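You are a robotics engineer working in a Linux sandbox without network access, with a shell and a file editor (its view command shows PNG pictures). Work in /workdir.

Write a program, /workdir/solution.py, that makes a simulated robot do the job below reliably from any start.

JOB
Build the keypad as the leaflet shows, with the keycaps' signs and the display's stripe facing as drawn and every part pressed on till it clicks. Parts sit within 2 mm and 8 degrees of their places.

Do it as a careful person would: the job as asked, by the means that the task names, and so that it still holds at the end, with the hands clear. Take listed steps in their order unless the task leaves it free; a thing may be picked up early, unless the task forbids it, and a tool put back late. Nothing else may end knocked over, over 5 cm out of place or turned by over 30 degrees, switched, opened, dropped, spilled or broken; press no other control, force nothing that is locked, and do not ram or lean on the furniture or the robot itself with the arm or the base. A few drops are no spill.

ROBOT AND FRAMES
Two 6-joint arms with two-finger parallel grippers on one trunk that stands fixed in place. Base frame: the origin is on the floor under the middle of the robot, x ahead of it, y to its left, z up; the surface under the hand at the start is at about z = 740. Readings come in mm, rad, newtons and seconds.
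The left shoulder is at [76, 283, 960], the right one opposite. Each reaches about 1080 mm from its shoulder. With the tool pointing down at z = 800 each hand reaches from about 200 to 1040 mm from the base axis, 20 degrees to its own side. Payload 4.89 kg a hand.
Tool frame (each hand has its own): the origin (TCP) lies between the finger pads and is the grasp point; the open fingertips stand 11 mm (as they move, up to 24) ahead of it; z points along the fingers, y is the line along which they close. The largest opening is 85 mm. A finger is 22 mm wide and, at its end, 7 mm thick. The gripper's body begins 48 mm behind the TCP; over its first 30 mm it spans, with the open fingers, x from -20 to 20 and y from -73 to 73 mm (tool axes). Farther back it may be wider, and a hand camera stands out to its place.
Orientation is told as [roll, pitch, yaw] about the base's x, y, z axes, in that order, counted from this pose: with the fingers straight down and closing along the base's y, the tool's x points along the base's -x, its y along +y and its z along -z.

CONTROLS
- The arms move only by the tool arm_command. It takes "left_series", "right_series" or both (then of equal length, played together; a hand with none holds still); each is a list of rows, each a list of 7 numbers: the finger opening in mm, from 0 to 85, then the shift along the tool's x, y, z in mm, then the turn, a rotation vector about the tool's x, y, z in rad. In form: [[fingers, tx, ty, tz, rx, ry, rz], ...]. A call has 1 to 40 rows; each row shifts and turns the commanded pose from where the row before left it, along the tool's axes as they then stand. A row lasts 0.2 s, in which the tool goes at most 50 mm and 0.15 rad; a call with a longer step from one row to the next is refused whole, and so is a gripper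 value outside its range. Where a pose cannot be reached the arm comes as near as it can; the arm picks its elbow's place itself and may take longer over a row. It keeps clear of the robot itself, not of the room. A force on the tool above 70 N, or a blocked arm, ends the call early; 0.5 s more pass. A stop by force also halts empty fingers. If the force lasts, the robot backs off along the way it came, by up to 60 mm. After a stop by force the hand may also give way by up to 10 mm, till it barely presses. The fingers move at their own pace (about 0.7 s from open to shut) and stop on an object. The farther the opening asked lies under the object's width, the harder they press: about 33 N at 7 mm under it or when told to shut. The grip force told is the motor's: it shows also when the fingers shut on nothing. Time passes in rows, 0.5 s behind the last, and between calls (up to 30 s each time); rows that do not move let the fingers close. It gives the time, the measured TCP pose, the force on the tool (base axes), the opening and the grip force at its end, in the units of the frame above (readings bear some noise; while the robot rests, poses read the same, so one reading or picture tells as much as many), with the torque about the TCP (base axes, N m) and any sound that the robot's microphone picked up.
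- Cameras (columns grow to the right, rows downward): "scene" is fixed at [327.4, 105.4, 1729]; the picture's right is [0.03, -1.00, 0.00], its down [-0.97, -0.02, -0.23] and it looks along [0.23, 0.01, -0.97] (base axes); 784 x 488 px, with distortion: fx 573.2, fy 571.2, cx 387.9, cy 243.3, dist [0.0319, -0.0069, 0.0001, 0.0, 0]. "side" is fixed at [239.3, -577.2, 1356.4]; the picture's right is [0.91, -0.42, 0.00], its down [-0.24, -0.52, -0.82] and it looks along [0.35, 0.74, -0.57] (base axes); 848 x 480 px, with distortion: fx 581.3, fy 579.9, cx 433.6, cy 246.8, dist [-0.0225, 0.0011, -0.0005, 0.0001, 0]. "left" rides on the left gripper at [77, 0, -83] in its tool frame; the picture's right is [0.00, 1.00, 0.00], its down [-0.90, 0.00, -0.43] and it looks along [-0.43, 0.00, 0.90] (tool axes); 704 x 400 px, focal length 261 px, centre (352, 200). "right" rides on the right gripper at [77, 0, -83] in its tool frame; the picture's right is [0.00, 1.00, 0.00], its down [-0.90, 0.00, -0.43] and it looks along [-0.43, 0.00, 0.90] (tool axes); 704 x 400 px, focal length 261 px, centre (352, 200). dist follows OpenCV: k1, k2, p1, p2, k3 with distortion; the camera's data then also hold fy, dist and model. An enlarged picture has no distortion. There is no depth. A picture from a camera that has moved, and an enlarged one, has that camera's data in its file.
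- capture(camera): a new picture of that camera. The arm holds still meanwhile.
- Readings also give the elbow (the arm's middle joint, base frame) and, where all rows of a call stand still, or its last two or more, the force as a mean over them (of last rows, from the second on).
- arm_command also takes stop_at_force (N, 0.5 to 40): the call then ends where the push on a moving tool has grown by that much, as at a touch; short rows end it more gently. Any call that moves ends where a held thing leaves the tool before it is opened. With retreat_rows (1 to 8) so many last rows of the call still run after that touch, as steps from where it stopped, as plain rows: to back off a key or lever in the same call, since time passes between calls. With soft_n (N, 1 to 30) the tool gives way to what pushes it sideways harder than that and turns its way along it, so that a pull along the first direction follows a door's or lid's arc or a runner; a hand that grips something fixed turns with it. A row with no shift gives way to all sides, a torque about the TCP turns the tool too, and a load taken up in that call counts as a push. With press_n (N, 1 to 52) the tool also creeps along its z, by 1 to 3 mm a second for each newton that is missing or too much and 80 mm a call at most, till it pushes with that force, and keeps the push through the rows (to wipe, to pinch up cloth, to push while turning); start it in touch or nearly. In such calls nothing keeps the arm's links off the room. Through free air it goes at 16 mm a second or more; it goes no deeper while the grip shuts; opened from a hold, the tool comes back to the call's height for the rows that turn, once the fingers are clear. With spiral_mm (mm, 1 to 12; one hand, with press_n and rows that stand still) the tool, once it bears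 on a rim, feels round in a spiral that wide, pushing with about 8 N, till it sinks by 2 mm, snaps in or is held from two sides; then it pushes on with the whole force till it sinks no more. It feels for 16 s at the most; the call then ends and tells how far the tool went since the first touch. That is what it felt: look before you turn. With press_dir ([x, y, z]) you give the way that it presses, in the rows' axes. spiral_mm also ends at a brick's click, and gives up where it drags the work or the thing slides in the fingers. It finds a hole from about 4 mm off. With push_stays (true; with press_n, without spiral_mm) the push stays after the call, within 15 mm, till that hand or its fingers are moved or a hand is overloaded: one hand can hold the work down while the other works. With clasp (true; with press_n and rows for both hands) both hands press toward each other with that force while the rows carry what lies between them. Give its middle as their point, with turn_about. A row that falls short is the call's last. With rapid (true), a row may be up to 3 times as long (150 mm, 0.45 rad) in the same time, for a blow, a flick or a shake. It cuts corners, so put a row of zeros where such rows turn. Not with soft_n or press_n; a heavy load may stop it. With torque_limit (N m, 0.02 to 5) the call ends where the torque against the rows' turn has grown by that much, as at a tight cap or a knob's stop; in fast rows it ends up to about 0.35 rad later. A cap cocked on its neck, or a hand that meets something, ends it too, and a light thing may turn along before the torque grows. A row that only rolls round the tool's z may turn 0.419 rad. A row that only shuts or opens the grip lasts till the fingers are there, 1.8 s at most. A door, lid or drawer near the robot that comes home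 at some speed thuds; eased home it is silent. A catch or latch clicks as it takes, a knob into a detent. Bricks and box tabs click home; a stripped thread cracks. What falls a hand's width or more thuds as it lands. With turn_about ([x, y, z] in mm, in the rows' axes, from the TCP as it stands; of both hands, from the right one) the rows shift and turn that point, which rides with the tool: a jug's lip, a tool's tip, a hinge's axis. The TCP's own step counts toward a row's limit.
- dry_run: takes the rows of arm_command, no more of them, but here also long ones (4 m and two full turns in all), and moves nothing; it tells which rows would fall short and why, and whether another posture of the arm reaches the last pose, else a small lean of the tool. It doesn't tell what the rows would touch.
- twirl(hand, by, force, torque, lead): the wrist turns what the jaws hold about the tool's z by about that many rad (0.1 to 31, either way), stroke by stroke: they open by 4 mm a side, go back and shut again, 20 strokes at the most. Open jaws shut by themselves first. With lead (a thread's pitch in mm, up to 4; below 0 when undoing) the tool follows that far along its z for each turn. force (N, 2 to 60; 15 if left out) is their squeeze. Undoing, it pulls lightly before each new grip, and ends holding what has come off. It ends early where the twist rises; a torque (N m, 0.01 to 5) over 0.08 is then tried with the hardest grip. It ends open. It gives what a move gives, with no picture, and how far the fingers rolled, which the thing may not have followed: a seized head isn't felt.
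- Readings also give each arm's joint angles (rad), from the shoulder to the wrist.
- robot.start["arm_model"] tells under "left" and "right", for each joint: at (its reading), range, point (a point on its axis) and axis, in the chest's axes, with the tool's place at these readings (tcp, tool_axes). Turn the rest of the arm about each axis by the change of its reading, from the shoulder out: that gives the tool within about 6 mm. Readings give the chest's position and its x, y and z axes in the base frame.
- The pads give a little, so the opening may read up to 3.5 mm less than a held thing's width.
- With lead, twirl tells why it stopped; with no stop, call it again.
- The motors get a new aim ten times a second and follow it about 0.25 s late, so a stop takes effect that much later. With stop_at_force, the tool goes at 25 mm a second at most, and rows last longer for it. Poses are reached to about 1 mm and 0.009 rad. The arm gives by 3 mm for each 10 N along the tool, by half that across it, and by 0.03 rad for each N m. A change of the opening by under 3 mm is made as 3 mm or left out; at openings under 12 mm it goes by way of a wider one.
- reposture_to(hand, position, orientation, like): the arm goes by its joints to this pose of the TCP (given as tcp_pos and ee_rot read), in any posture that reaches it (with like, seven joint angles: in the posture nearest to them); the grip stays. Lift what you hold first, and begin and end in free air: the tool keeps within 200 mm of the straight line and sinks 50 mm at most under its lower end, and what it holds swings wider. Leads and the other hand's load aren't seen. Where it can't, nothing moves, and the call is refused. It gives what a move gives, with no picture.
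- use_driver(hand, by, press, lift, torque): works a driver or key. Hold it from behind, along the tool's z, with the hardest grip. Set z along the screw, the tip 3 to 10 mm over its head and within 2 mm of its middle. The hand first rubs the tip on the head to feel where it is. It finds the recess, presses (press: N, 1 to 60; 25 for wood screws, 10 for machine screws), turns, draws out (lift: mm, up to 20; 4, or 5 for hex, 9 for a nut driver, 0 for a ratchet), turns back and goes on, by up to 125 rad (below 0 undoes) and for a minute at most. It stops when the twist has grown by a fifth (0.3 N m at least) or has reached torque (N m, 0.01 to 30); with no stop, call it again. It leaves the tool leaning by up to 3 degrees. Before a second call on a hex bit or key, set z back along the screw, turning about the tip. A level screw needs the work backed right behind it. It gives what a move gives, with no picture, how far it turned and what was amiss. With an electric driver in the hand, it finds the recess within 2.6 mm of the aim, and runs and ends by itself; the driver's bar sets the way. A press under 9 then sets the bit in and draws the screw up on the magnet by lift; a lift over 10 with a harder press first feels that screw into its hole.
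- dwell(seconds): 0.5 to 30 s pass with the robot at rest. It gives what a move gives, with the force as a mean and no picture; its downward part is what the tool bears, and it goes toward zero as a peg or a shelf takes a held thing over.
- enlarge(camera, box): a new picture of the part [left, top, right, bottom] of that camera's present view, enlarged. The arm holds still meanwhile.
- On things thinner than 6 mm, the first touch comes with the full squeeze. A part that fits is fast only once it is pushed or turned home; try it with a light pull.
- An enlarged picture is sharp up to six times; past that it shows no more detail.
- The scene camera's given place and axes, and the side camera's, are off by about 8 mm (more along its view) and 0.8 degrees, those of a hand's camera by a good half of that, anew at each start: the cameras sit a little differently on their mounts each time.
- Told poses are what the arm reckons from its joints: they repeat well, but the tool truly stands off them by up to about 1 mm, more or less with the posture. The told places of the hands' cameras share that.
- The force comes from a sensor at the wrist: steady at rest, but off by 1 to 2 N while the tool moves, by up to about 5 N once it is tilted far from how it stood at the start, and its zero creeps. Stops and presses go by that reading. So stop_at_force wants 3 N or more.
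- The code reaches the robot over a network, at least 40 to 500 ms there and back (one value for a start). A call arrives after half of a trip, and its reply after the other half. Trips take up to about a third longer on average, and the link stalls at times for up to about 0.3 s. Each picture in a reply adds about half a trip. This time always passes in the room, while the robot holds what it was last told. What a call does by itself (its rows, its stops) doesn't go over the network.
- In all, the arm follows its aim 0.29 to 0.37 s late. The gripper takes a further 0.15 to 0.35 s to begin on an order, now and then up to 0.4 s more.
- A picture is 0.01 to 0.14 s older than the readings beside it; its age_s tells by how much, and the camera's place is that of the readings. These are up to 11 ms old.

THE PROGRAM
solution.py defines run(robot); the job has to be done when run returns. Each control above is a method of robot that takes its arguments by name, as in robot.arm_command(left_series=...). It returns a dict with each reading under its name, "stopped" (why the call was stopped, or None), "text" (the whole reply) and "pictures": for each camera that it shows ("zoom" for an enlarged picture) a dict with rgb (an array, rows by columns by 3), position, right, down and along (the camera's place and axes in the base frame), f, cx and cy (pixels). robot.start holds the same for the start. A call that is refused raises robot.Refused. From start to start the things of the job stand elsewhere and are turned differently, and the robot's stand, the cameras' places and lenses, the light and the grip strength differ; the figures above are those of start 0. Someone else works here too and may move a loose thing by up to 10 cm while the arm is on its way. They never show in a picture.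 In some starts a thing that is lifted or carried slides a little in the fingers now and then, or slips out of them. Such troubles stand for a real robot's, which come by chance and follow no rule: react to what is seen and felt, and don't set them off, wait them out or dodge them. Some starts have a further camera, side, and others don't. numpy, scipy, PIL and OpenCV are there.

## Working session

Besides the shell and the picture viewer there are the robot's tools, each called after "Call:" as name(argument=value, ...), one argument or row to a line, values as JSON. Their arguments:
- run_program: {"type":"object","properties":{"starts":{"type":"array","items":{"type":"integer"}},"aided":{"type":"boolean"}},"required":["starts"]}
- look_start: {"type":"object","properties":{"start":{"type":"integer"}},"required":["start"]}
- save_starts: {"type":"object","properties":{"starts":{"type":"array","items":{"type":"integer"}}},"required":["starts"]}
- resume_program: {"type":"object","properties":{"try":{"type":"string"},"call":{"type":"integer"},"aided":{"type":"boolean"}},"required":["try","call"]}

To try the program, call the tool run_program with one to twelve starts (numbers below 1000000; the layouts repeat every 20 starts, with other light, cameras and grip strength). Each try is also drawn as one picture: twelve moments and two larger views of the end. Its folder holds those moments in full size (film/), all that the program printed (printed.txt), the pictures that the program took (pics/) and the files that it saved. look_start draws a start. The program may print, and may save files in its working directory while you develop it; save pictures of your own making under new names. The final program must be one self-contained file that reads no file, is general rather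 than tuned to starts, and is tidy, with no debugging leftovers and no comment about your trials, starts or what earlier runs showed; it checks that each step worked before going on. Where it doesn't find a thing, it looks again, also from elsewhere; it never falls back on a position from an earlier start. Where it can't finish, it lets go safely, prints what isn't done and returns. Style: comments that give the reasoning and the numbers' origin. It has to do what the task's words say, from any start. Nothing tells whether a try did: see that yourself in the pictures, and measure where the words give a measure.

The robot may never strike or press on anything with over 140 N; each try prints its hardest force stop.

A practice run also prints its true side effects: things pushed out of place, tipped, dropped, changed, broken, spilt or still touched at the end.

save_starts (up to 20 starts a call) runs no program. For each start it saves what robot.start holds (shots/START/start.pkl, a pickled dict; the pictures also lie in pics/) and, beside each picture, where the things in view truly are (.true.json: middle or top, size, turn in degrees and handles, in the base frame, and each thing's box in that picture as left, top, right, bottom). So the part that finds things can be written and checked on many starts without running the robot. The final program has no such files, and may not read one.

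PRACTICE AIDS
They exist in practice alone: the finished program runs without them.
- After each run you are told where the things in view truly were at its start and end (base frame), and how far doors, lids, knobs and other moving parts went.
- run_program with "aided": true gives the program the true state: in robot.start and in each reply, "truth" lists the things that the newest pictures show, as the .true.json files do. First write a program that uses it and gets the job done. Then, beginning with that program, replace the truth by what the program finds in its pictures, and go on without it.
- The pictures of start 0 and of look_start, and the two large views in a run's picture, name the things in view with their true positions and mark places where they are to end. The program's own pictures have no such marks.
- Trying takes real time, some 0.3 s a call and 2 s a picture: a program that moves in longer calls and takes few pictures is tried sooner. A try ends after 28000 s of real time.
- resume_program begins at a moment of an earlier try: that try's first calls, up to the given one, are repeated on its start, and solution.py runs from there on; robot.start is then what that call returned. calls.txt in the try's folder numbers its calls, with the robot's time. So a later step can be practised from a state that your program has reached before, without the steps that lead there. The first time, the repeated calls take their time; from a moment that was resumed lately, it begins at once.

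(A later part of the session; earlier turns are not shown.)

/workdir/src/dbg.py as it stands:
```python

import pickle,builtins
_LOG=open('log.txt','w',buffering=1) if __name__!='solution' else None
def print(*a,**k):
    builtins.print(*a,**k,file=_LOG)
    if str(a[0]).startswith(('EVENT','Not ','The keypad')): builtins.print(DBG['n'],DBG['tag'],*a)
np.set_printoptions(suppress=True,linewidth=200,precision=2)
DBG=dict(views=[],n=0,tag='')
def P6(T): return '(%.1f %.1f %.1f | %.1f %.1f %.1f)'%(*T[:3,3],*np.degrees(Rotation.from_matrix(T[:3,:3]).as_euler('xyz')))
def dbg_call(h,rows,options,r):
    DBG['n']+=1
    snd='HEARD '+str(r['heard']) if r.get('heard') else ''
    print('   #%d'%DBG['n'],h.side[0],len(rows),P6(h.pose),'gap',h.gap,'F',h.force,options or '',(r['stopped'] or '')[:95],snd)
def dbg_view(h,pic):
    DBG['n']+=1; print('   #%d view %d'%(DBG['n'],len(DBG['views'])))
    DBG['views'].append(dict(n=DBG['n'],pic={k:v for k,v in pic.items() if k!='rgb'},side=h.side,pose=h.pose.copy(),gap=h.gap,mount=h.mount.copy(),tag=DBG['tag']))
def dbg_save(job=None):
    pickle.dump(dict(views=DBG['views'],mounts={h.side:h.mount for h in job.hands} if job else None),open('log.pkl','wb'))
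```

Call:
run_program(
  starts=[0,3,4,5,6,7],
)

```text
start 0: the program ran to its end; ended at 627 s after 441 calls; force stops 0; side effects: none; picture: runs/013_start0/film.png
truly, at the start (base frame, mm): keypad case middle [516.0, -12.0, 756.0], turned 179.0 degrees; key switch middle [546.0, 353.0, 748.0], turned 155.0 degrees; key switch middle [575.0, 97.0, 748.0], turned -66.0 degrees; key switch middle [509.0, 254.0, 748.0], turned 119.0 degrees; key switch middle [733.0, 48.0, 748.0], turned -95.0 degrees; key switch middle [645.0, 86.0, 748.0], turned 75.0 degrees; key switch middle [479.0, 77.0, 748.0], turned -161.0 degrees; key switch middle [719.0, -49.0, 748.0], turned 6.0 degrees; key switch middle [525.0, 181.0, 748.0], turned 65.0 degrees; red keycap middle [722.0, -108.0, 745.0], turned -48.0 degrees; yellow keycap middle [769.0, -149.0, 745.0], turned 36.0 degrees; white keycap middle [719.0, 199.0, 745.0], turned -30.0 degrees; purple keycap middle [690.0, 91.0, 745.0], turned -5.0 degrees; blue keycap middle [672.0, -116.0, 745.0], turned -5.0 degrees; orange keycap middle [603.0, -141.0, 745.0], turned 50.0 degrees; green keycap middle [566.0, -211.0, 745.0], turned -14.0 degrees
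truly, at the end (base frame, mm): keypad case middle [510.0, -19.0, 756.0], turned 179.0 degrees; key switch middle [471.0, 18.0, 763.0], turned 179.0 degrees; key switch middle [470.0, -10.0, 763.0], turned -92.0 degrees; key switch middle [498.0, 17.0, 763.0], turned 89.0 degrees; key switch middle [524.0, -11.0, 763.0], turned -91.0 degrees; key switch middle [552.0, 16.0, 763.0], turned 89.0 degrees; key switch middle [497.0, -11.0, 763.0], turned -92.0 degrees; key switch middle [551.0, -12.0, 763.0], turned -2.0 degrees; key switch middle [525.0, 17.0, 763.0], turned 88.0 degrees; red keycap middle [551.0, -12.0, 771.0], turned -91.0 degrees; yellow keycap middle [524.0, -11.0, 771.0], turned 179.0 degrees; white keycap middle [497.0, -11.0, 771.0], turned -1.0 degrees; purple keycap middle [470.0, -10.0, 771.0], turned -1.0 degrees; blue keycap middle [552.0, 16.0, 771.0], turned 179.0 degrees; orange keycap middle [525.0, 17.0, 771.0], turned 180.0 degrees; green keycap middle [498.0, 17.0, 771.0], turned 178.0 degrees
76 switch 2 EVENT after (-0.2 -0.9 -1.3 | 0.0 0.0 -0.0) 0.7564102564102564
116 switch 4 EVENT on rim (-0.3 -0.1 3.4 | -0.2 0.1 0.2)
121 switch 4 EVENT after (0.5 -0.4 -0.6 | 0.0 0.0 -0.6) 0.20512820512820512
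150 switch 6 EVENT take failed
173 switch 6 EVENT after (-0.2 -1.3 -1.4 | 0.0 0.0 -0.5) 0.8026315789473685
230 display EVENT on rim (0.5 0.0 4.5 | -0.1 -0.3 0.2)
235 display EVENT after (-2.2 0.6 -5.4 | 0.0 0.0 -0.9) 0.5
357 orange keycap EVENT after (-1.4 -0.8 0.5 | 0.0 0.0 0.5) 1.0
399 black keycap EVENT after (-0.6 0.8 0.1 | 0.0 0.0 0.3) 0.4745762711864407

start 3: the program ran to its end; ended at 663 s after 479 calls; force stops 0; side effects: none; picture: runs/013_start3/film.png
truly, at the start (base frame, mm): keypad case middle [596.0, -99.0, 756.0], turned 70.0 degrees; key switch middle [679.0, 121.0, 748.0], turned 179.0 degrees; key switch middle [635.0, 132.0, 748.0], turned 111.0 degrees; key switch middle [749.0, 76.0, 748.0], turned 83.0 degrees; key switch middle [661.0, 169.0, 748.0], turned 88.0 degrees; key switch middle [674.0, 244.0, 748.0], turned -39.0 degrees; key switch middle [525.0, 23.0, 748.0], turned -94.0 degrees; key switch middle [482.0, 46.0, 748.0], turned -99.0 degrees; key switch middle [545.0, 193.0, 748.0], turned -85.0 degrees; red keycap middle [723.0, -123.0, 745.0], turned 168.0 degrees; yellow keycap middle [453.0, -142.0, 745.0], turned -95.0 degrees; white keycap middle [601.0, -332.0, 745.0], turned -33.0 degrees; purple keycap middle [783.0, -190.0, 745.0], turned -93.0 degrees; blue keycap middle [512.0, 112.0, 745.0], turned 129.0 degrees; orange keycap middle [523.0, -261.0, 745.0], turned 3.0 degrees; green keycap middle [393.0, -97.0, 745.0], turned -141.0 degrees
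truly, at the end (base frame, mm): keypad case middle [591.0, -97.0, 756.0], turned 71.0 degrees; key switch middle [611.0, -147.0, 763.0], turned 70.0 degrees; key switch middle [612.0, -62.0, 763.0], turned -20.0 degrees; key switch middle [603.0, -87.0, 763.0], turned -20.0 degrees; key switch middle [620.0, -122.0, 763.0], turned -19.0 degrees; key switch middle [638.0, -71.0, 763.0], turned -109.0 degrees; key switch middle [585.0, -138.0, 763.0], turned -20.0 degrees; key switch middle [594.0, -113.0, 763.0], turned -109.0 degrees; key switch middle [629.0, -96.0, 763.0], turned 159.0 degrees; red keycap middle [585.0, -138.0, 771.0], turned -110.0 degrees; yellow keycap middle [594.0, -113.0, 771.0], turned 70.0 degrees; white keycap middle [603.0, -87.0, 771.0], turned -19.0 degrees; purple keycap middle [612.0, -62.0, 771.0], turned -109.0 degrees; blue keycap middle [611.0, -147.0, 771.0], turned 69.0 degrees; orange keycap middle [620.0, -122.0, 771.0], turned 71.0 degrees; green keycap middle [629.0, -96.0, 771.0], turned 71.0 degrees
54 switch 1 EVENT after (-0.4 -1.2 -1.6 | 0.0 0.0 -0.4) 0.7435897435897436
75 switch 2 EVENT after (0.3 -0.2 0.1 | 0.0 0.0 0.2) 0.6923076923076923
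128 switch 5 EVENT held changed (0.2 0.0 -7.0 | 0.3 -0.0 0.2) (1.5 0.2 -8.4 | 0.3 -0.0 0.2) 0.8636363636363636
146 switch 6 EVENT lost [661.23 169.05 797.5 ] [661.23 169.05 797.5 ]
148 switch 6 EVENT new [('switch', array([661.55, 169.21]))]
224 display EVENT on rim (0.6 -0.3 6.0 | 0.4 -0.2 -0.3)
229 display EVENT after (0.1 1.0 1.3 | 0.0 0.0 -0.4) 0.3076923076923077
284 white keycap EVENT lost [ 599.46 -332.67  797.4 ] [ 601.79 -276.16  798.  ]
286 white keycap EVENT new [('white keycap', array([ 586.95, -306.67]))]
356 orange keycap EVENT lost [ 522.3  -261.37  797.5 ] [ 586.   -172.97  797.7 ]
358 orange keycap EVENT new [('orange keycap', array([ 569.9 , -219.42]))]
408 black keycap EVENT lost [676.45  66.66 797.  ] [663.17  15.03 797.6 ]
410 black keycap EVENT new [('black keycap', array([669.08,  37.53]))]
431 black keycap EVENT after (-0.3 6.3 10.5 | 0.0 0.0 0.3) 0.3220338983050847

start 4: the program ran to its end; ended at 312 s after 205 calls; force stops 0; side effects: none; picture: runs/013_start4/film.png
truly, at the start (base frame, mm): keypad case middle [534.0, 0.0, 756.0], turned -83.0 degrees; key switch middle [629.0, 146.0, 748.0], turned -105.0 degrees; key switch middle [406.0, 178.0, 748.0], turned 170.0 degrees; key switch middle [664.0, 231.0, 748.0], turned 91.0 degrees; key switch middle [388.0, -25.0, 748.0], turned -153.0 degrees; key switch middle [625.0, 341.0, 748.0], turned 117.0 degrees; key switch middle [653.0, 11.0, 748.0], turned -6.0 degrees; key switch middle [403.0, 96.0, 748.0], turned 162.0 degrees; key switch middle [661.0, 94.0, 748.0], turned -18.0 degrees; red keycap middle [659.0, -69.0, 745.0], turned 157.0 degrees; yellow keycap middle [564.0, -240.0, 745.0], turned 153.0 degrees; white keycap middle [520.0, -198.0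, 745.0], turned -39.0 degrees; purple keycap middle [600.0, -138.0, 745.0], turned -91.0 degrees; blue keycap middle [455.0, -115.0, 745.0], turned -58.0 degrees; orange keycap middle [549.0, -321.0, 745.0], turned -93.0 degrees; green keycap middle [607.0, -300.0, 745.0], turned -52.0 degrees
truly, at the end (base frame, mm): keypad case middle [531.0, 0.0, 756.0], turned -84.0 degrees; key switch middle [527.0, -42.0, 763.0], turned -174.0 degrees; key switch middle [405.0, 178.0, 748.0], turned 170.0 degrees; key switch middle [664.0, 231.0, 748.0], turned 91.0 degrees; key switch middle [521.0, 12.0, 763.0], turned -84.0 degrees; key switch middle [625.0, 341.0, 748.0], turned 117.0 degrees; key switch middle [518.0, 39.0, 763.0], turned 96.0 degrees; key switch middle [445.0, 85.0, 747.0], turned 170.0 degrees; key switch middle [524.0, -15.0, 763.0], turned -84.0 degrees; red keycap middle [659.0, -69.0, 745.0], turned 157.0 degrees; yellow keycap middle [564.0, -240.0, 745.0], turned 153.0 degrees; white keycap middle [520.0, -198.0, 745.0], turned -39.0 degrees; purple keycap middle [600.0, -138.0, 745.0], turned -91.0 degrees; blue keycap middle [455.0, -115.0, 745.0], turned -58.0 degrees; orange keycap middle [549.0, -321.0, 745.0], turned -93.0 degrees; green keycap middle [607.0, -300.0, 745.0], turned -52.0 degrees
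54 switch 1 EVENT after (-0.2 -1.0 -1.9 | 0.0 0.0 -0.5) 0.7631578947368421
76 switch 2 EVENT after (0.8 0.2 -1.6 | 0.0 0.0 -0.2) 0.7631578947368421
88 switch 3 EVENT take failed
99 switch 3 EVENT take failed
113 switch 3 EVENT held changed (-0.2 0.0 -8.7 | 0.2 -0.3 89.8) (0.3 -0.0 -8.7 | 0.2 -0.3 89.8) 0.375
116 switch 3 EVENT on rim (0.1 0.2 3.9 | 0.0 -0.7 -0.4)
121 switch 3 EVENT after (1.0 -1.1 -2.0 | 0.0 0.0 -0.2) 0.36764705882352944
134 switch 4 EVENT case moved
138 switch 4 EVENT lost [564.07  -0.4  929.7 ] [534.44 -33.48 822.9 ]
140 switch 4 EVENT new [('black keycap', array([448.02,  84.56]))]
172 switch 5 EVENT take failed
177 switch 5 EVENT take failed
181 switch 5 EVENT take failed
185 switch 5 EVENT take failed
189 switch 5 EVENT take failed
193 switch 5 EVENT take failed
197 switch 5 EVENT take failed
201 switch 5 EVENT take failed
203 switch 5 Not finished: it wasn't found, or couldn't be gripped

start 5: the program ran to its end; ended at 705 s after 486 calls; force stops 0; side effects: none; picture: runs/013_start5/film.png
truly, at the start (base frame, mm): keypad case middle [551.0, 5.0, 756.0], turned -173.0 degrees; key switch middle [474.0, -103.0, 748.0], turned -65.0 degrees; key switch middle [629.0, 105.0, 748.0], turned 13.0 degrees; key switch middle [473.0, 289.0, 748.0], turned -128.0 degrees; key switch middle [653.0, -168.0, 748.0], turned 87.0 degrees; key switch middle [652.0, 141.0, 748.0], turned 92.0 degrees; key switch middle [384.0, 145.0, 748.0], turned 17.0 degrees; key switch middle [631.0, -99.0, 748.0], turned 47.0 degrees; key switch middle [531.0, 234.0, 748.0], turned -17.0 degrees; red keycap middle [703.0, -139.0, 745.0], turned -55.0 degrees; yellow keycap middle [505.0, -293.0, 745.0], turned -166.0 degrees; white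 keycap middle [678.0, -81.0, 745.0], turned -9.0 degrees; purple keycap middle [448.0, -260.0, 745.0], turned -142.0 degrees; blue keycap middle [511.0, -237.0, 745.0], turned -58.0 degrees; orange keycap middle [693.0, 187.0, 745.0], turned 23.0 degrees; green keycap middle [572.0, -432.0, 745.0], turned -90.0 degrees
truly, at the end (base frame, mm): keypad case middle [545.0, 0.0, 756.0], turned -173.0 degrees; key switch middle [584.0, 13.0, 763.0], turned -83.0 degrees; key switch middle [503.0, 3.0, 763.0], turned 6.0 degrees; key switch middle [500.0, 31.0, 763.0], turned -83.0 degrees; key switch middle [530.0, 6.0, 763.0], turned 97.0 degrees; key switch middle [580.0, 41.0, 763.0], turned 97.0 degrees; key switch middle [554.0, 38.0, 763.0], turned 7.0 degrees; key switch middle [557.0, 10.0, 763.0], turned 7.0 degrees; key switch middle [527.0, 34.0, 763.0], turned 7.0 degrees; red keycap middle [584.0, 13.0, 771.0], turned -82.0 degrees; yellow keycap middle [557.0, 10.0, 771.0], turned -173.0 degrees; white keycap middle [530.0, 6.0, 771.0], turned 8.0 degrees; purple keycap middle [503.0, 3.0, 771.0], turned -173.0 degrees; blue keycap middle [580.0, 41.0, 771.0], turned -172.0 degrees; orange keycap middle [554.0, 38.0, 771.0], turned -172.0 degrees; green keycap middle [527.0, 34.0, 771.0], turned -173.0 degrees
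49 switch 1 EVENT held changed (0.4 0.0 -8.4 | 0.2 -0.3 -0.2) (-0.1 0.0 -8.4 | 0.2 -0.3 -0.2) 0.3125
54 switch 1 EVENT on rim (0.4 0.2 8.0 | 0.1 -0.3 0.1)
56 switch 1 EVENT press again
57 switch 1 EVENT press again
58 switch 1 EVENT press again
58 switch 1 EVENT no click
61 switch 1 EVENT after (-1.2 0.7 1.9 | 0.0 0.0 -0.2) 0.39473684210526316
70 switch 2 EVENT take failed
84 switch 2 EVENT held changed (0.3 0.0 -6.4 | 0.0 -0.4 -0.1) (1.0 0.0 -8.2 | 0.0 -0.4 -0.1) 0.8181818181818182
94 switch 3 EVENT take failed
112 switch 3 EVENT on rim (-0.1 -0.2 4.1 | 0.2 -0.2 0.2)
117 switch 3 EVENT after (-1.3 -2.6 -5.0 | 0.0 0.0 -0.6) 0.23076923076923078
130 switch 4 EVENT held changed (0.4 0.0 -6.2 | 0.0 0.2 0.6) (2.0 0.7 -7.9 | 0.0 0.2 0.6) 0.8269230769230769
170 switch 6 EVENT held changed (0.1 0.0 -6.7 | -0.1 -0.2 0.5) (1.2 0.7 -8.4 | -0.1 -0.2 0.5) 0.75
175 switch 6 EVENT on rim (-0.4 0.1 3.6 | -0.1 -0.2 -0.3)
180 switch 6 EVENT after (-1.3 -1.1 0.9 | 0.0 0.0 0.5) 0.7631578947368421
198 switch 7 EVENT press again
211 switch 8 EVENT take failed
223 switch 8 EVENT take failed
239 switch 8 EVENT held changed (0.1 0.0 -6.6 | 0.0 0.0 89.7) (0.8 0.7 -8.2 | 0.0 0.0 89.7) 0.8235294117647058
258 display EVENT held changed (-0.5 0.0 -6.3 | 0.0 0.2 -180.0) (0.0 0.5 -7.1 | 0.0 0.2 -180.0) 0.5862068965517241
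399 green keycap EVENT take failed

start 6: the program ran to its end; ended at 820 s after 455 calls; force stops 0; side effects: none; picture: runs/013_start6/film.png
truly, at the start (base frame, mm): keypad case middle [531.0, -76.0, 756.0], turned -64.0 degrees; key switch middle [728.0, -245.0, 748.0], turned -175.0 degrees; key switch middle [633.0, 218.0, 748.0], turned -76.0 degrees; key switch middle [698.0, 8.0, 748.0], turned 127.0 degrees; key switch middle [527.0, 247.0, 748.0], turned -153.0 degrees; key switch middle [799.0, 52.0, 748.0], turned -94.0 degrees; key switch middle [522.0, 73.0, 748.0], turned 98.0 degrees; key switch middle [780.0, 91.0, 748.0], turned -180.0 degrees; key switch middle [642.0, 46.0, 748.0], turned 154.0 degrees; red keycap middle [479.0, -186.0, 745.0], turned 94.0 degrees; yellow keycap middle [674.0, -220.0, 745.0], turned 82.0 degrees; white keycap middle [601.0, -268.0, 745.0], turned -138.0 degrees; purple keycap middle [690.0, -44.0, 745.0], turned -91.0 degrees; blue keycap middle [751.0, -204.0, 745.0], turned 29.0 degrees; orange keycap middle [657.0, -9.0, 745.0], turned 87.0 degrees; green keycap middle [768.0, -130.0, 745.0], turned -106.0 degrees
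truly, at the end (base frame, mm): keypad case middle [530.0, -80.0, 756.0], turned -65.0 degrees; key switch middle [529.0, -95.0, 763.0], turned 115.0 degrees; key switch middle [503.0, -107.0, 763.0], turned -156.0 degrees; key switch middle [518.0, -71.0, 763.0], turned -156.0 degrees; key switch middle [514.0, -131.0, 763.0], turned 116.0 degrees; key switch middle [540.0, -120.0, 763.0], turned -156.0 degrees; key switch middle [481.0, -58.0, 763.0], turned 25.0 degrees; key switch middle [492.0, -82.0, 764.0], turned 115.0 degrees; key switch middle [506.0, -46.0, 763.0], turned -156.0 degrees; red keycap middle [506.0, -46.0, 771.0], turned -156.0 degrees; yellow keycap middle [518.0, -71.0, 771.0], turned -66.0 degrees; white keycap middle [529.0, -95.0, 771.0], turned 115.0 degrees; purple keycap middle [540.0, -120.0, 771.0], turned 114.0 degrees; blue keycap middle [481.0, -58.0, 771.0], turned -65.0 degrees; orange keycap middle [492.0, -82.0, 772.0], turned -66.0 degrees; green keycap middle [503.0, -107.0, 771.0], turned -66.0 degrees
47 switch 1 EVENT held changed (-0.6 0.0 -7.0 | 0.1 0.2 0.3) (0.1 0.0 -8.8 | 0.1 0.2 0.3) 0.7954545454545454
87 switch 3 EVENT held changed (-0.3 0.0 -6.6 | 0.0 -0.2 -0.2) (-0.3 1.1 -6.6 | 0.0 -0.2 -0.2) 0.375
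92 switch 3 EVENT on rim (0.3 -0.8 5.9 | -0.3 0.2 0.3)
97 switch 3 EVENT after (3.1 -0.1 -4.8 | 0.0 0.0 -0.8) 0.2054794520547945
109 switch 4 EVENT held changed (-0.3 0.0 -8.0 | 0.0 0.1 90.1) (-0.4 0.7 -8.0 | 0.0 0.1 90.1) 0.5714285714285714
112 switch 4 EVENT on rim (0.6 -0.0 2.9 | -0.2 -0.2 0.4)
127 switch 5 EVENT take failed
205 switch 8 EVENT held changed (0.4 0.0 -6.4 | 0.2 -0.2 -0.1) (-0.4 -0.8 -6.5 | 0.2 -0.2 -0.1) 0.42105263157894735
208 switch 8 EVENT on rim (-0.3 -0.3 5.4 | -0.3 -0.2 0.0)
210 switch 8 EVENT press again
214 switch 8 EVENT after (0.8 1.0 0.8 | 0.0 0.0 0.5) 0.2638888888888889
227 display EVENT case moved
237 display EVENT on rim (-0.6 0.1 5.3 | 0.1 -0.2 0.2)
341 blue keycap EVENT press again
342 blue keycap EVENT press again
346 blue keycap EVENT after (0.3 -0.4 -0.3 | 0.0 0.0 -0.4) 0.5254237288135594
411 black keycap EVENT after (0.2 -0.2 -0.2 | 0.0 0.0 -0.1) 0.5423728813559322
428 left knob EVENT press again
429 left knob EVENT press again
430 left knob EVENT press again
430 left knob EVENT no click

start 7: the program ran to its end; ended at 828 s after 535 calls; force stops 2, the hardest at 71 N; side effects: none; picture: runs/013_start7/film.png
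truly, at the start (base frame, mm): keypad case middle [336.0, 172.0, 756.0], turned 168.0 degrees; key switch middle [594.0, 66.0, 748.0], turned -161.0 degrees; key switch middle [660.0, 325.0, 748.0], turned 34.0 degrees; key switch middle [644.0, 187.0, 748.0], turned -104.0 degrees; key switch middle [586.0, 185.0, 748.0], turned 132.0 degrees; key switch middle [599.0, 126.0, 748.0], turned 141.0 degrees; key switch middle [547.0, 271.0, 748.0], turned -121.0 degrees; key switch middle [678.0, 111.0, 748.0], turned 122.0 degrees; key switch middle [518.0, -176.0, 748.0], turned -86.0 degrees; red keycap middle [531.0, -301.0, 745.0], turned 14.0 degrees; yellow keycap middle [545.0, -74.0, 745.0], turned 75.0 degrees; white keycap middle [556.0, -139.0, 745.0], turned 67.0 degrees; purple keycap middle [639.0, -19.0, 745.0], turned 76.0 degrees; blue keycap middle [694.0, -71.0, 745.0], turned 58.0 degrees; orange keycap middle [627.0, -56.0, 745.0], turned 102.0 degrees; green keycap middle [706.0, -293.0, 745.0], turned 122.0 degrees
truly, at the end (base frame, mm): keypad case middle [335.0, 168.0, 756.0], turned 168.0 degrees; key switch middle [528.0, 139.0, 747.0], turned 95.0 degrees; key switch middle [303.0, 212.0, 763.0], turned -13.0 degrees; key switch middle [355.0, 201.0, 763.0], turned -103.0 degrees; key switch middle [297.0, 185.0, 763.0], turned 168.0 degrees; key switch middle [349.0, 173.0, 763.0], turned 168.0 degrees; key switch middle [323.0, 179.0, 763.0], turned -103.0 degrees; key switch middle [329.0, 207.0, 763.0], turned 168.0 degrees; key switch middle [376.0, 168.0, 763.0], turned -103.0 degrees; red keycap middle [376.0, 168.0, 771.0], turned -12.0 degrees; yellow keycap middle [349.0, 173.0, 771.0], turned 168.0 degrees; white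 keycap middle [323.0, 179.0, 771.0], turned 78.0 degrees; purple keycap middle [297.0, 185.0, 771.0], turned -13.0 degrees; blue keycap middle [381.0, 199.0, 765.0], turned 169.0 degrees; orange keycap middle [355.0, 201.0, 771.0], turned 168.0 degrees; green keycap middle [329.0, 207.0, 771.0], turned 168.0 degrees
61 switch 2 EVENT take failed
97 switch 3 EVENT take failed
108 switch 3 EVENT take failed
157 switch 5 EVENT take failed
169 switch 5 EVENT take failed
183 switch 5 EVENT held changed (0.5 0.0 -6.6 | -0.1 -0.3 0.2) (1.5 0.3 -8.4 | -0.1 -0.3 0.2) 0.6888888888888889
187 switch 5 EVENT press again
188 switch 5 EVENT press again
189 switch 5 EVENT press again
189 switch 5 EVENT no click
192 switch 5 EVENT after (5.0 0.3 -11.6 | 0.0 0.0 -0.1) 0.4605263157894737
204 switch 6 EVENT held changed (-0.5 0.0 -5.9 | 0.0 0.0 89.9) (0.6 0.3 -8.0 | 0.0 0.0 89.9) 0.8222222222222222
211 switch 6 EVENT after (0.3 0.8 1.3 | 0.0 0.0 0.2) 0.75
221 switch 7 EVENT take failed
251 switch 8 EVENT take failed
264 switch 8 EVENT take failed
278 switch 8 EVENT held changed (0.2 0.0 -6.3 | -0.2 0.2 -0.1) (0.9 0.3 -8.0 | -0.2 0.2 -0.1) 0.8
308 display EVENT held changed (0.1 0.0 -6.7 | -0.2 -0.0 179.7) (0.2 0.2 -6.7 | -0.2 -0.0 179.7) 0.5384615384615384
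419 blue keycap EVENT press again
420 blue keycap EVENT press again
421 blue keycap EVENT press again
421 blue keycap EVENT no click
424 blue keycap EVENT after (-1.4 0.2 -1.6 | 0.0 0.0 0.2) 0.4406779661016949
446 orange keycap EVENT after (-1.5 2.1 4.6 | 0.0 0.0 -0.7) 0.6440677966101694
487 black keycap EVENT after (-1.3 0.8 0.3 | 0.0 0.0 0.5) 0.9322033898305084
504 left knob EVENT press again
505 left knob EVENT press again
506 left knob EVENT press again
506 left knob EVENT no click
509 left knob EVENT after (-0.6 0.7 1.5 | 0.0 0.0 0.0) 1.0
528 right knob EVENT press again
```

```bash
cd /workdir && ls && wc -l src/*.py && cat mk.sh && cat src/a_geometry.py
```

```text
dev
mk.sh
pics
runs
shots
solution.py
src
start0
view
  146 src/a_geometry.py
  255 src/b_vision.py
  124 src/c_hand.py
  421 src/d_job.py
   18 src/dbg.py
   40 src/x_test1.py
 1004 total
#!/bin/bash
cd /workdir
if [ "$1" = final ]; then cat src/a_geometry.py src/b_vision.py src/c_hand.py src/d_job.py | grep -v '#DBG' > solution.py
else cat src/a_geometry.py src/dbg.py src/b_vision.py src/c_hand.py src/d_job.py $1 > solution.py; fi
python3 -c "import solution"
"""Build the keypad of the leaflet: eight switches, the display, eight keycaps, two knobs.

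The hand cameras do all the seeing. The parts are told apart by colour from high up, and
measured close up by laying a model's outline on the edges in the picture. Units are mm, rad
and N. A pose is a 4 x 4 matrix. A part's origin is the middle of its underside; the case's is
the middle of its plate, with x toward the leaflet's right and y toward the display.
"""
import math
from dataclasses import dataclass, field

import cv2
import numpy as np
from scipy.ndimage import gaussian_filter1d
from scipy.optimize import least_squares
from scipy.spatial.transform import Rotation

QUARTER = math.pi / 2
TABLE_Z = 740.0  # as told; each hand then feels the true height of the case's plate


# ---------------------------------------------------------------- poses

def pose(at=(0, 0, 0), yaw=0.0, pitch=0.0, roll=0.0):
    result = np.eye(4)
    result[:3, :3] = Rotation.from_euler("xyz", (roll, pitch, yaw)).as_matrix()
    result[:3, 3] = at
    return result


def shifted(frame, x=0.0, y=0.0, z=0.0):
    """The pose moved along the base's axes."""
    return pose((x, y, z)) @ frame


def nudged(frame, change):
    """The pose moved along and turned about its own axes: change is (shift, rotation vector)."""
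    step = np.eye(4)
    step[:3, :3] = cv2.Rodrigues(np.asarray(change[3:], float))[0]
    step[:3, 3] = change[:3]
    return frame @ step


def apply(frame, points):
    return np.asarray(points, float) @ frame[:3, :3].T + frame[:3, 3]


def yaw_of(frame):
    return math.atan2(frame[1, 0], frame[0, 0])


def wrap(angle, period=2 * math.pi):
    return (angle + period / 2) % period - period / 2


def apart(a, b):
    """Distance as seen from above."""
    return math.hypot(a[0] - b[0], a[1] - b[1])


inverse = np.linalg.inv


# ---------------------------------------------------------------- the things of the job
# All sizes were measured in calibrated close-ups, to about 0.2 mm.

def level(corners, z):
    return np.c_[np.asarray(corners, float), np.full(len(corners), z)]


def rectangle(width, depth, z, middle=(0, 0)):
    return level(np.array([[-1, -1], [1, -1], [1, 1], [-1, 1]]) * (width / 2, depth / 2) + middle, z)


def circle(diameter, z, corners=24):
    angles = np.arange(corners) * 2 * math.pi / corners
    return level(np.c_[np.cos(angles), np.sin(angles)] * diameter / 2, z)


def block(*storeys):
    """A convex solid from (width, depth, z) storeys, its upright edges rounded off by 0.3 mm."""
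    return np.vstack([rectangle(w - dw, d - dd, z) for w, d, z in storeys
                      for dw, dd in ((0.6, 0), (0, 0.6))])


@dataclass
class Shape:
    solids: list  # convex solids, topmost first: their outlines show
    marks: list  # polygons on the top face
    piece: float = 2.0  # edges are measured in pieces this long


@dataclass(eq=False)
class Kind:
    name: str
    shape: Shape
    colours: dict  # mm^2 of each colour that the part shows from high up
    period: float  # it looks the same after this turn (0: after any turn)
    grip_turn: float  # the fingers can take it again after this turn
    width: float  # between the faces that are gripped
    opening: float  # of the fingers on the way down
    tip_z: float  # height of the fingertips on the part
    radius: float
    height: float


def keycap(colour, sign, period, colours):
    # The tips stay 4.7 mm up the cap, so that the fingers' thick backs (from 6.5 mm above the
    # tips) pass over the neighbouring caps, while 2.6 mm of the upright skirt is still held.
    body = block((17.9, 17.9, 0.3), (17.9, 17.9, 7.3), (15.7, 15.7, 10.3))
    return Kind(colour + " keycap", Shape([body], [level(sign, 10.8)]), colours,
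                period, QUARTER, 17.8, 28, 4.7, 12.7, 10.8)


ARROW = [(4.2, 0), (-3.1, 4.2), (-3.1, -4.2)]  # points along the cap's x
CROSS = [(x * c - y * s, x * s + y * c) for c, s in ((1, 0), (0, 1), (-1, 0), (0, -1))
         for x, y in ((4.5, -1.3), (4.5, 1.3), (1.3, 1.3))]
RED = keycap("red", circle(7.5, 0, 14)[:, :2], QUARTER, dict(red=250, white=25))
YELLOW = keycap("yellow", ARROW, 4 * QUARTER, dict(gold=380, sign=30))
WHITE = keycap("white", CROSS, QUARTER, dict(white=300, sign=30))
PURPLE = keycap("purple", rectangle(9.1, 2.7, 0)[:, :2], 2 * QUARTER, dict(purple=260, white=40))
BLUE = keycap("blue", ARROW, 4 * QUARTER, dict(blue=260, white=110))
ORANGE = keycap("orange", ARROW, 4 * QUARTER, dict(orange=340, sign=30))
GREEN = keycap("green", ARROW, 4 * QUARTER, dict(green=280, white=20))
BLACK = keycap("black", rectangle(6.8, 6.8, 0)[:, :2], QUARTER, dict(dark=230, white=60))

# A switch is taken by the upright part of its housing, just over the flange.
SWITCH = Kind("switch", Shape([block((5.9, 5.9, 11), (5.9, 5.9, 14.5)),
                               block((14.4, 14.4, 6.1), (14.4, 14.4, 8.8), (13.0, 13.0, 10.6)),
                               block((15.5, 15.5, 5.1), (15.5, 15.5, 6.1)),
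                               block((13.6, 13.6, 1.3), (13.6, 13.6, 5.1))], []),
              dict(white=135, red=22, dark=5), QUARTER, QUARTER, 14.3, 25, 6.6, 11.0, 15.0)
DISPLAY = Kind("display", Shape([block((43.9, 21.8, 5.4), (43.9, 21.8, 13.3)),
                                 block((40, 18, 1.8), (40, 18, 5.4))],
                                [rectangle(40.4, 4.9, 14.2, (0, 7.5))], 3.0),
               dict(dark=600, orange=280), 4 * QUARTER, 2 * QUARTER, 21.8, 32, 6.5, 24.6, 14.2)
KNOB = Kind("knob", Shape([np.vstack([circle(21.4, 0.2), circle(21.4, 16.4)])], [], 3.0),
            dict(gold=420), 0.0, QUARTER / 3, 21.3, 32, 6.0, 10.8, 17.0)
KINDS = (SWITCH, DISPLAY, KNOB, RED, YELLOW, WHITE, PURPLE, BLUE, ORANGE, GREEN, BLACK)

CASE_SIZE = (136.2, 112.1)
CASE_HEIGHT = 20.0
KEYS = [(x, y) for y in (-8, -36) for x in (-40.5, -13.5, 13.5, 40.5)]  # back row first
SLOT = (0, 31)
SHAFTS = [(-46, 31), (46, 31)]
CASE = Shape([], [rectangle(*CASE_SIZE, 0), rectangle(40.4, 18.4, 0, SLOT)]
             + [rectangle(14.2, 14.2, 0, key) for key in KEYS], 5.0)
```

```bash
cd /workdir && cat src/b_vision.py
```

```text
# ---------------------------------------------------------------- measuring in a picture

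class View:
    """A picture of a hand camera, with the pose of the hand that took it."""

    def __init__(self, picture, hand):
        self.rgb = picture["rgb"]
        self.lab = cv2.cvtColor(self.rgb.astype("f4") / 255, cv2.COLOR_RGB2Lab)
        self.size = np.array(self.rgb.shape[1::-1])
        self.f = picture["f"]
        self.centre = np.array([picture["cx"], picture["cy"]]) - 0.5  # to pixel middles
        self.hand, self.hand_pose = hand, hand.pose.copy()
        self.hidden = np.zeros(self.rgb.shape[:2], "u1")
        for finger in hand.fingers():
            self.hide(apply(self.hand_pose, finger))

    @property
    def camera(self):
        return self.hand_pose @ self.hand.mount

    def project(self, points):
        camera = self.camera
        local = (points - camera[:3, 3]) @ camera[:3, :3]
        return local[..., :2] / np.maximum(local[..., 2:], 1) * self.f + self.centre

    def on_level(self, pixels, z):
        """Where the rays through these pixels meet the height z."""
        camera = self.camera
        flat = (np.asarray(pixels, float) - self.centre) / self.f
        rays = flat @ camera[:3, :2].T + camera[:3, 2]
        return camera[:3, 3] + rays * (z - camera[2, 3]) / rays[..., 2:]

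    def scale(self, point):
        """Pixels per mm at this point."""
        camera = self.camera
        return self.f / max((point - camera[:3, 3]) @ camera[:3, 2], 1)

    def hide(self, points):
        """Take no edge from what this convex solid covers, nor from just beside it."""
        hull = cv2.convexHull(np.clip(self.project(points), -9000, 9000).astype("i4"))
        cv2.fillConvexPoly(self.hidden, hull, 1)
        cv2.polylines(self.hidden, [hull], True, 1, 7)

    def contains(self, pixels):
        return ((pixels > 6) & (pixels < self.size - 7)).all(-1)

    def shows(self, pixels):
        x, y = np.clip(pixels, 0, self.size - 1).astype(int).T
        return self.contains(pixels) & (self.hidden[y, x] == 0)


class Overhead(View):
    """A view redrawn as from straight above, 2 mm a pixel: true for all at the middle's height."""

    camera = None

    def __init__(self, view, middle, radius):
        self.camera, self.f = pose(middle + (0, 0, 1000), roll=math.pi), 500
        self.size = np.array([round(radius)] * 2)
        self.centre = self.size / 2
        pixels = view.project(self.on_level(np.indices(self.size)[::-1].transpose(1, 2, 0), middle[2]))
        smooth = cv2.GaussianBlur(view.lab, (0, 0), 0.7 * view.scale(middle))
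        self.lab = cv2.remap(smooth, pixels.astype("f4"), None, cv2.INTER_LINEAR, borderMode=cv2.BORDER_REPLICATE)
        self.hidden = (~view.shows(pixels.reshape(-1, 2))).reshape(self.size).astype("u1")


def outline(view, shape, frame, covered_too=False):
    """The two ends (in the shape's frame) of each short piece of edge that the view shows."""
    starts, ends, hulls = [], [], []
    for index, corners in enumerate(shape.solids + shape.marks):
        solid = index < len(shape.solids)
        if solid:
            pixels = view.project(apply(frame, corners)).astype("f4")
            order = cv2.convexHull(pixels, returnPoints=False)[:, 0]
            corners = corners[order]
        elif (view.camera[:3, 3] - frame[:3, 3]) @ frame[:3, 2] < 0:
            continue
        sides = np.roll(corners, -1, 0) - corners
        lengths = np.linalg.norm(sides, axis=1)
        counts = np.where(lengths < 0.9, 0, np.maximum(1, np.rint(lengths / shape.piece))).astype(int)
        side = np.repeat(np.arange(len(corners)), counts)
        step = sides[side] / counts[side, None]
        middle = corners[side] + step * (np.concatenate([np.arange(n) for n in counts]) + 0.5)[:, None]
        spots = view.project(apply(frame, middle))
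        seen = view.contains(spots) if covered_too else view.shows(spots)
        if solid:
            for hull in hulls:
                seen &= [cv2.pointPolygonTest(hull, spot, True) < -2 for spot in spots.tolist()]
            hulls.append(pixels[order])
        starts.append((middle - 0.4 * step)[seen])
        ends.append((middle + 0.4 * step)[seen])
    return np.vstack(starts), np.vstack(ends)


def search(view, shape, frames, radius):
    """Of these poses, each shifted level by up to radius, the one that lies best on edges."""
    origin = frames[0][:3, 3]
    scale = view.scale(origin)
    stride = max(1, round(radius * scale / 45))  # keeps the shifts to about 90 x 90
    steps = math.ceil(radius * scale / stride)
    smooth = cv2.GaussianBlur(view.lab, (0, 0), max(1.2, stride, 0.25 * scale))
    dx, dy = (cv2.Sobel(smooth, cv2.CV_32F, *order) for order in ((1, 0), (0, 1)))
    pad = steps * stride
    strength = []
    for angle in np.arange(8) * math.pi / 8:
        # The root keeps a few strong edges from outvoting many weak ones.
        across = np.sqrt(np.linalg.norm(dx * math.cos(angle) + dy * math.sin(angle), axis=2))
        strength.append(np.pad(across * (view.hidden == 0), pad))
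    best, best_score = frames[0], 0
    for frame in frames:
        a, b = (view.project(apply(frame, end)) for end in outline(view, shape, frame, True))
        ways = np.rint((np.arctan2(*(b - a).T[::-1]) + QUARTER) / (math.pi / 8)).astype(int) % 8
        score = np.zeros((2 * steps + 1,) * 2, "f4")
        for way, (x, y) in zip(ways, np.rint((a + b) / 2).astype(int)):
            score += strength[way][y:y + 2 * pad + 1:stride, x:x + 2 * pad + 1:stride]
        score /= len(a) + 5
        if score.max() > best_score:
            row, column = np.unravel_index(score.argmax(), score.shape)
            pixel = view.project(frame[:3, 3]) + np.array([column, row]) * stride - pad
            best, best_score = frame.copy(), score.max()
            best[:3, 3] = view.on_level(pixel, frame[2, 3])
    return best


class Edges:
    """For each piece of a shape's outline, the colour edge next to it in one view."""

    def __init__(self, view, shape, frame, reach):
        starts, ends = outline(view, shape, frame)
        self.view, self.expected = view, len(starts)
        self.points, self.pixels, self.normals = np.zeros((0, 3)), np.zeros((0, 2)), np.zeros((0, 2))
        if not self.expected:
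            return
        a, b = view.project(apply(frame, starts)), view.project(apply(frame, ends))
        normals = (b - a)[:, ::-1] * (1, -1) / np.linalg.norm(b - a, axis=1, keepdims=True)
        offsets = np.arange(-reach - 3, reach + 3.01, 0.5)
        along = a[:, None] + (b - a)[:, None] * np.linspace(0, 1, 5)[:, None]
        samples = along[:, :, None] + normals[:, None, None] * offsets[:, None]
        profiles = cv2.remap(view.lab, samples.reshape(-1, len(offsets), 2).astype("f4"), None,
                             cv2.INTER_LINEAR, borderMode=cv2.BORDER_REPLICATE)
        profiles = profiles.reshape(len(a), 5, -1, 3).mean(1)
        slope = 2 * np.linalg.norm(gaussian_filter1d(profiles, 2, axis=1, order=1), axis=2)
        peaks = (slope >= np.roll(slope, 1, 1)) & (slope >= np.roll(slope, -1, 1)) & (abs(offsets) <= reach)
        nearness = np.exp(-0.5 * (offsets / (0.8 * reach)) ** 2)
        rows, peak = np.arange(len(a)), np.maximum((slope * peaks * nearness).argmax(1), 1)
        before, top, after = (slope[rows, peak + k] for k in (-1, 0, 1))
        offset = offsets[peak] + 0.25 * (before - after) / np.minimum(before - 2 * top + after, -1e-6)
        found = peaks[rows, peak] & (top > 1.2)  # Lab units per pixel; grain and wood stay under it
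        self.points = ((starts + ends) / 2)[found]
        self.pixels = ((a + b) / 2 + normals * offset[:, None])[found]
        self.normals = normals[found]

    def misses(self, frame):
        """How far (pixels) the outline at this pose lies from the edges."""
        return ((self.view.project(apply(frame, self.points)) - self.pixels) * self.normals).sum(1)


def fit(views, shape, frame, doubt, reach=1.2):
    """Refine a pose on the edges within reach (mm); also give the share of outline that fits.

    doubt says how far the pose may be off along and about its own axes; 0 holds that fixed.
    """
    doubt = np.asarray(doubt, float)
    free = doubt > 0
    start, change = frame, np.zeros(6)

    def errors(values):
        change[free] = values
        trial = nudged(start, change)
        return np.concatenate([each.misses(trial) for each in edges] + [values / doubt[free]])

    for share in (1, 0.6, 0.35, 0.25):
        edges = [Edges(view, shape, frame, max(2.0, share * reach * view.scale(frame[:3, 3])))
                 for view in views]
        change[free] = least_squares(errors, change[free], loss="cauchy", f_scale=1.5 * share + 0.3,
                                     x_scale=doubt[free], max_nfev=20).x
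        frame = nudged(start, change)
    good = sum((abs(each.misses(frame)) < max(1.0, 0.25 * each.view.scale(frame[:3, 3]))).sum()
               for each in edges)
    return frame, good / max(sum(each.expected for each in edges), 12)


# ---------------------------------------------------------------- telling parts by colour

def tints(view):
    """log(red / green), log(green / blue) and log brightness, less those of the wood around.

    That takes out the camera's cast and the light's fall-off.
    """
    log = np.log(cv2.GaussianBlur(view.rgb.astype("f4"), (0, 0), 0.8) + 4)
    tint = np.dstack([log[..., 0] - log[..., 1], log[..., 1] - log[..., 2], log.mean(2)])
    woody = (abs(tint[..., 0] - 0.16) < 0.14) & (abs(tint[..., 1] - 0.32) < 0.16) & (tint[..., 2] > 3.8)
    usual = np.median(tint[woody], 0) if woody.sum() > 500 else np.array([0.16, 0.32, 5.0], "f4")
    wood = (np.linalg.norm((tint - usual)[..., :2], axis=2) < 0.1) & (tint[..., 2] > usual[2] - 0.7)

    def spread(image):
        small = cv2.resize(image.astype("f4"), None, fx=1 / 8, fy=1 / 8, interpolation=cv2.INTER_AREA)
        return cv2.GaussianBlur(small, (0, 0), 4)

    local = (spread(tint * wood[..., None]) + 0.002 * usual) / (spread(wood)[..., None] + 0.002)
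    return tint - cv2.resize(local, tuple(view.size))


def colour_masks(tint):
    """Limits halfway between the parts' measured tints. Gold covers yellow, and brass in glare."""
    a, b, light = tint.transpose(2, 0, 1)
    return dict(red=(a > 0.4) & (b < 0.15 * a),
                orange=(a > 0.27) & (b > 0.2 * a) & (a > 0.4 * b),
                gold=((b > 0.22) & (a > -0.3) & (a < 0.4 * b)) | ((light > 0.15) & (a < -0.08) & (b > -0.08)),
                green=(a < -0.4) & (b > 0),
                blue=(b < -0.55) & (a < -0.22),
                purple=(b < -0.55) & (a > 0.03),
                white=(abs(a + 0.14) < 0.16) & (b < -0.13) & (b > -0.5) & (light > -0.4),
                dark=(light < -0.75) & (abs(a + 0.1) < 0.3) & (abs(b + 0.2) < 0.35))


@dataclass(eq=False)
class Sighting:
    kind: Kind
    at: np.ndarray
    frame: np.ndarray = field(default=None)  # its pose, once it has been measured close up


def patches(view):
    """Each patch that isn't wood, as its rim in pixels; with the picture's tints and colours."""
    tint = tints(view)
    masks = colour_masks(tint)
    foreign = np.any(list(masks.values()), 0) | (tint[..., 1] < -0.15)
    foreign = cv2.morphologyEx(foreign.astype("u1"), cv2.MORPH_CLOSE, np.ones((3, 3)))
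    rims = cv2.findContours(foreign * (view.hidden == 0), cv2.RETR_EXTERNAL, cv2.CHAIN_APPROX_NONE)[0]
    return [rim[:, 0] for rim in rims if len(rim) >= 12], tint, masks


def sightings(view):
    """The loose parts that lie whole in the view, named by how much of each colour they show."""
    rims, tint, masks = patches(view)
    result = []
    for rim in rims:
        flat = view.on_level(rim, TABLE_Z + 7)[:, :2].astype("f4")
        middle, sides, _ = cv2.minAreaRect(flat)
        if max(sides) > 65 or min(sides) < 9 or not view.shows(rim).all():
            continue
        inside = cv2.fillConvexPoly(np.zeros_like(view.hidden), cv2.convexHull(rim), 1) > 0
        area = cv2.contourArea(cv2.convexHull(flat))
        shown = {name: mask[inside].mean() * area for name, mask in masks.items()}
        # A dark sign is too small to keep its tint, but it dims the middle of a bright top.
        x, y = view.project(level(circle(4, 0, 8)[:, :2] + middle, TABLE_Z + 9)).astype(int).T
        dimming = np.percentile(tint[..., 2][inside], 75) - tint[y, x, 2].min()
        shown["sign"] = 30 * (dimming > 0.6 and shown["dark"] < 0.2 * area)
        kind = min(KINDS, key=lambda k: sum((math.sqrt(shown[name]) - math.sqrt(k.colours.get(name, 0))) ** 2
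                                            for name in shown))
        result.append(Sighting(kind, np.array(middle)))
    return result
```

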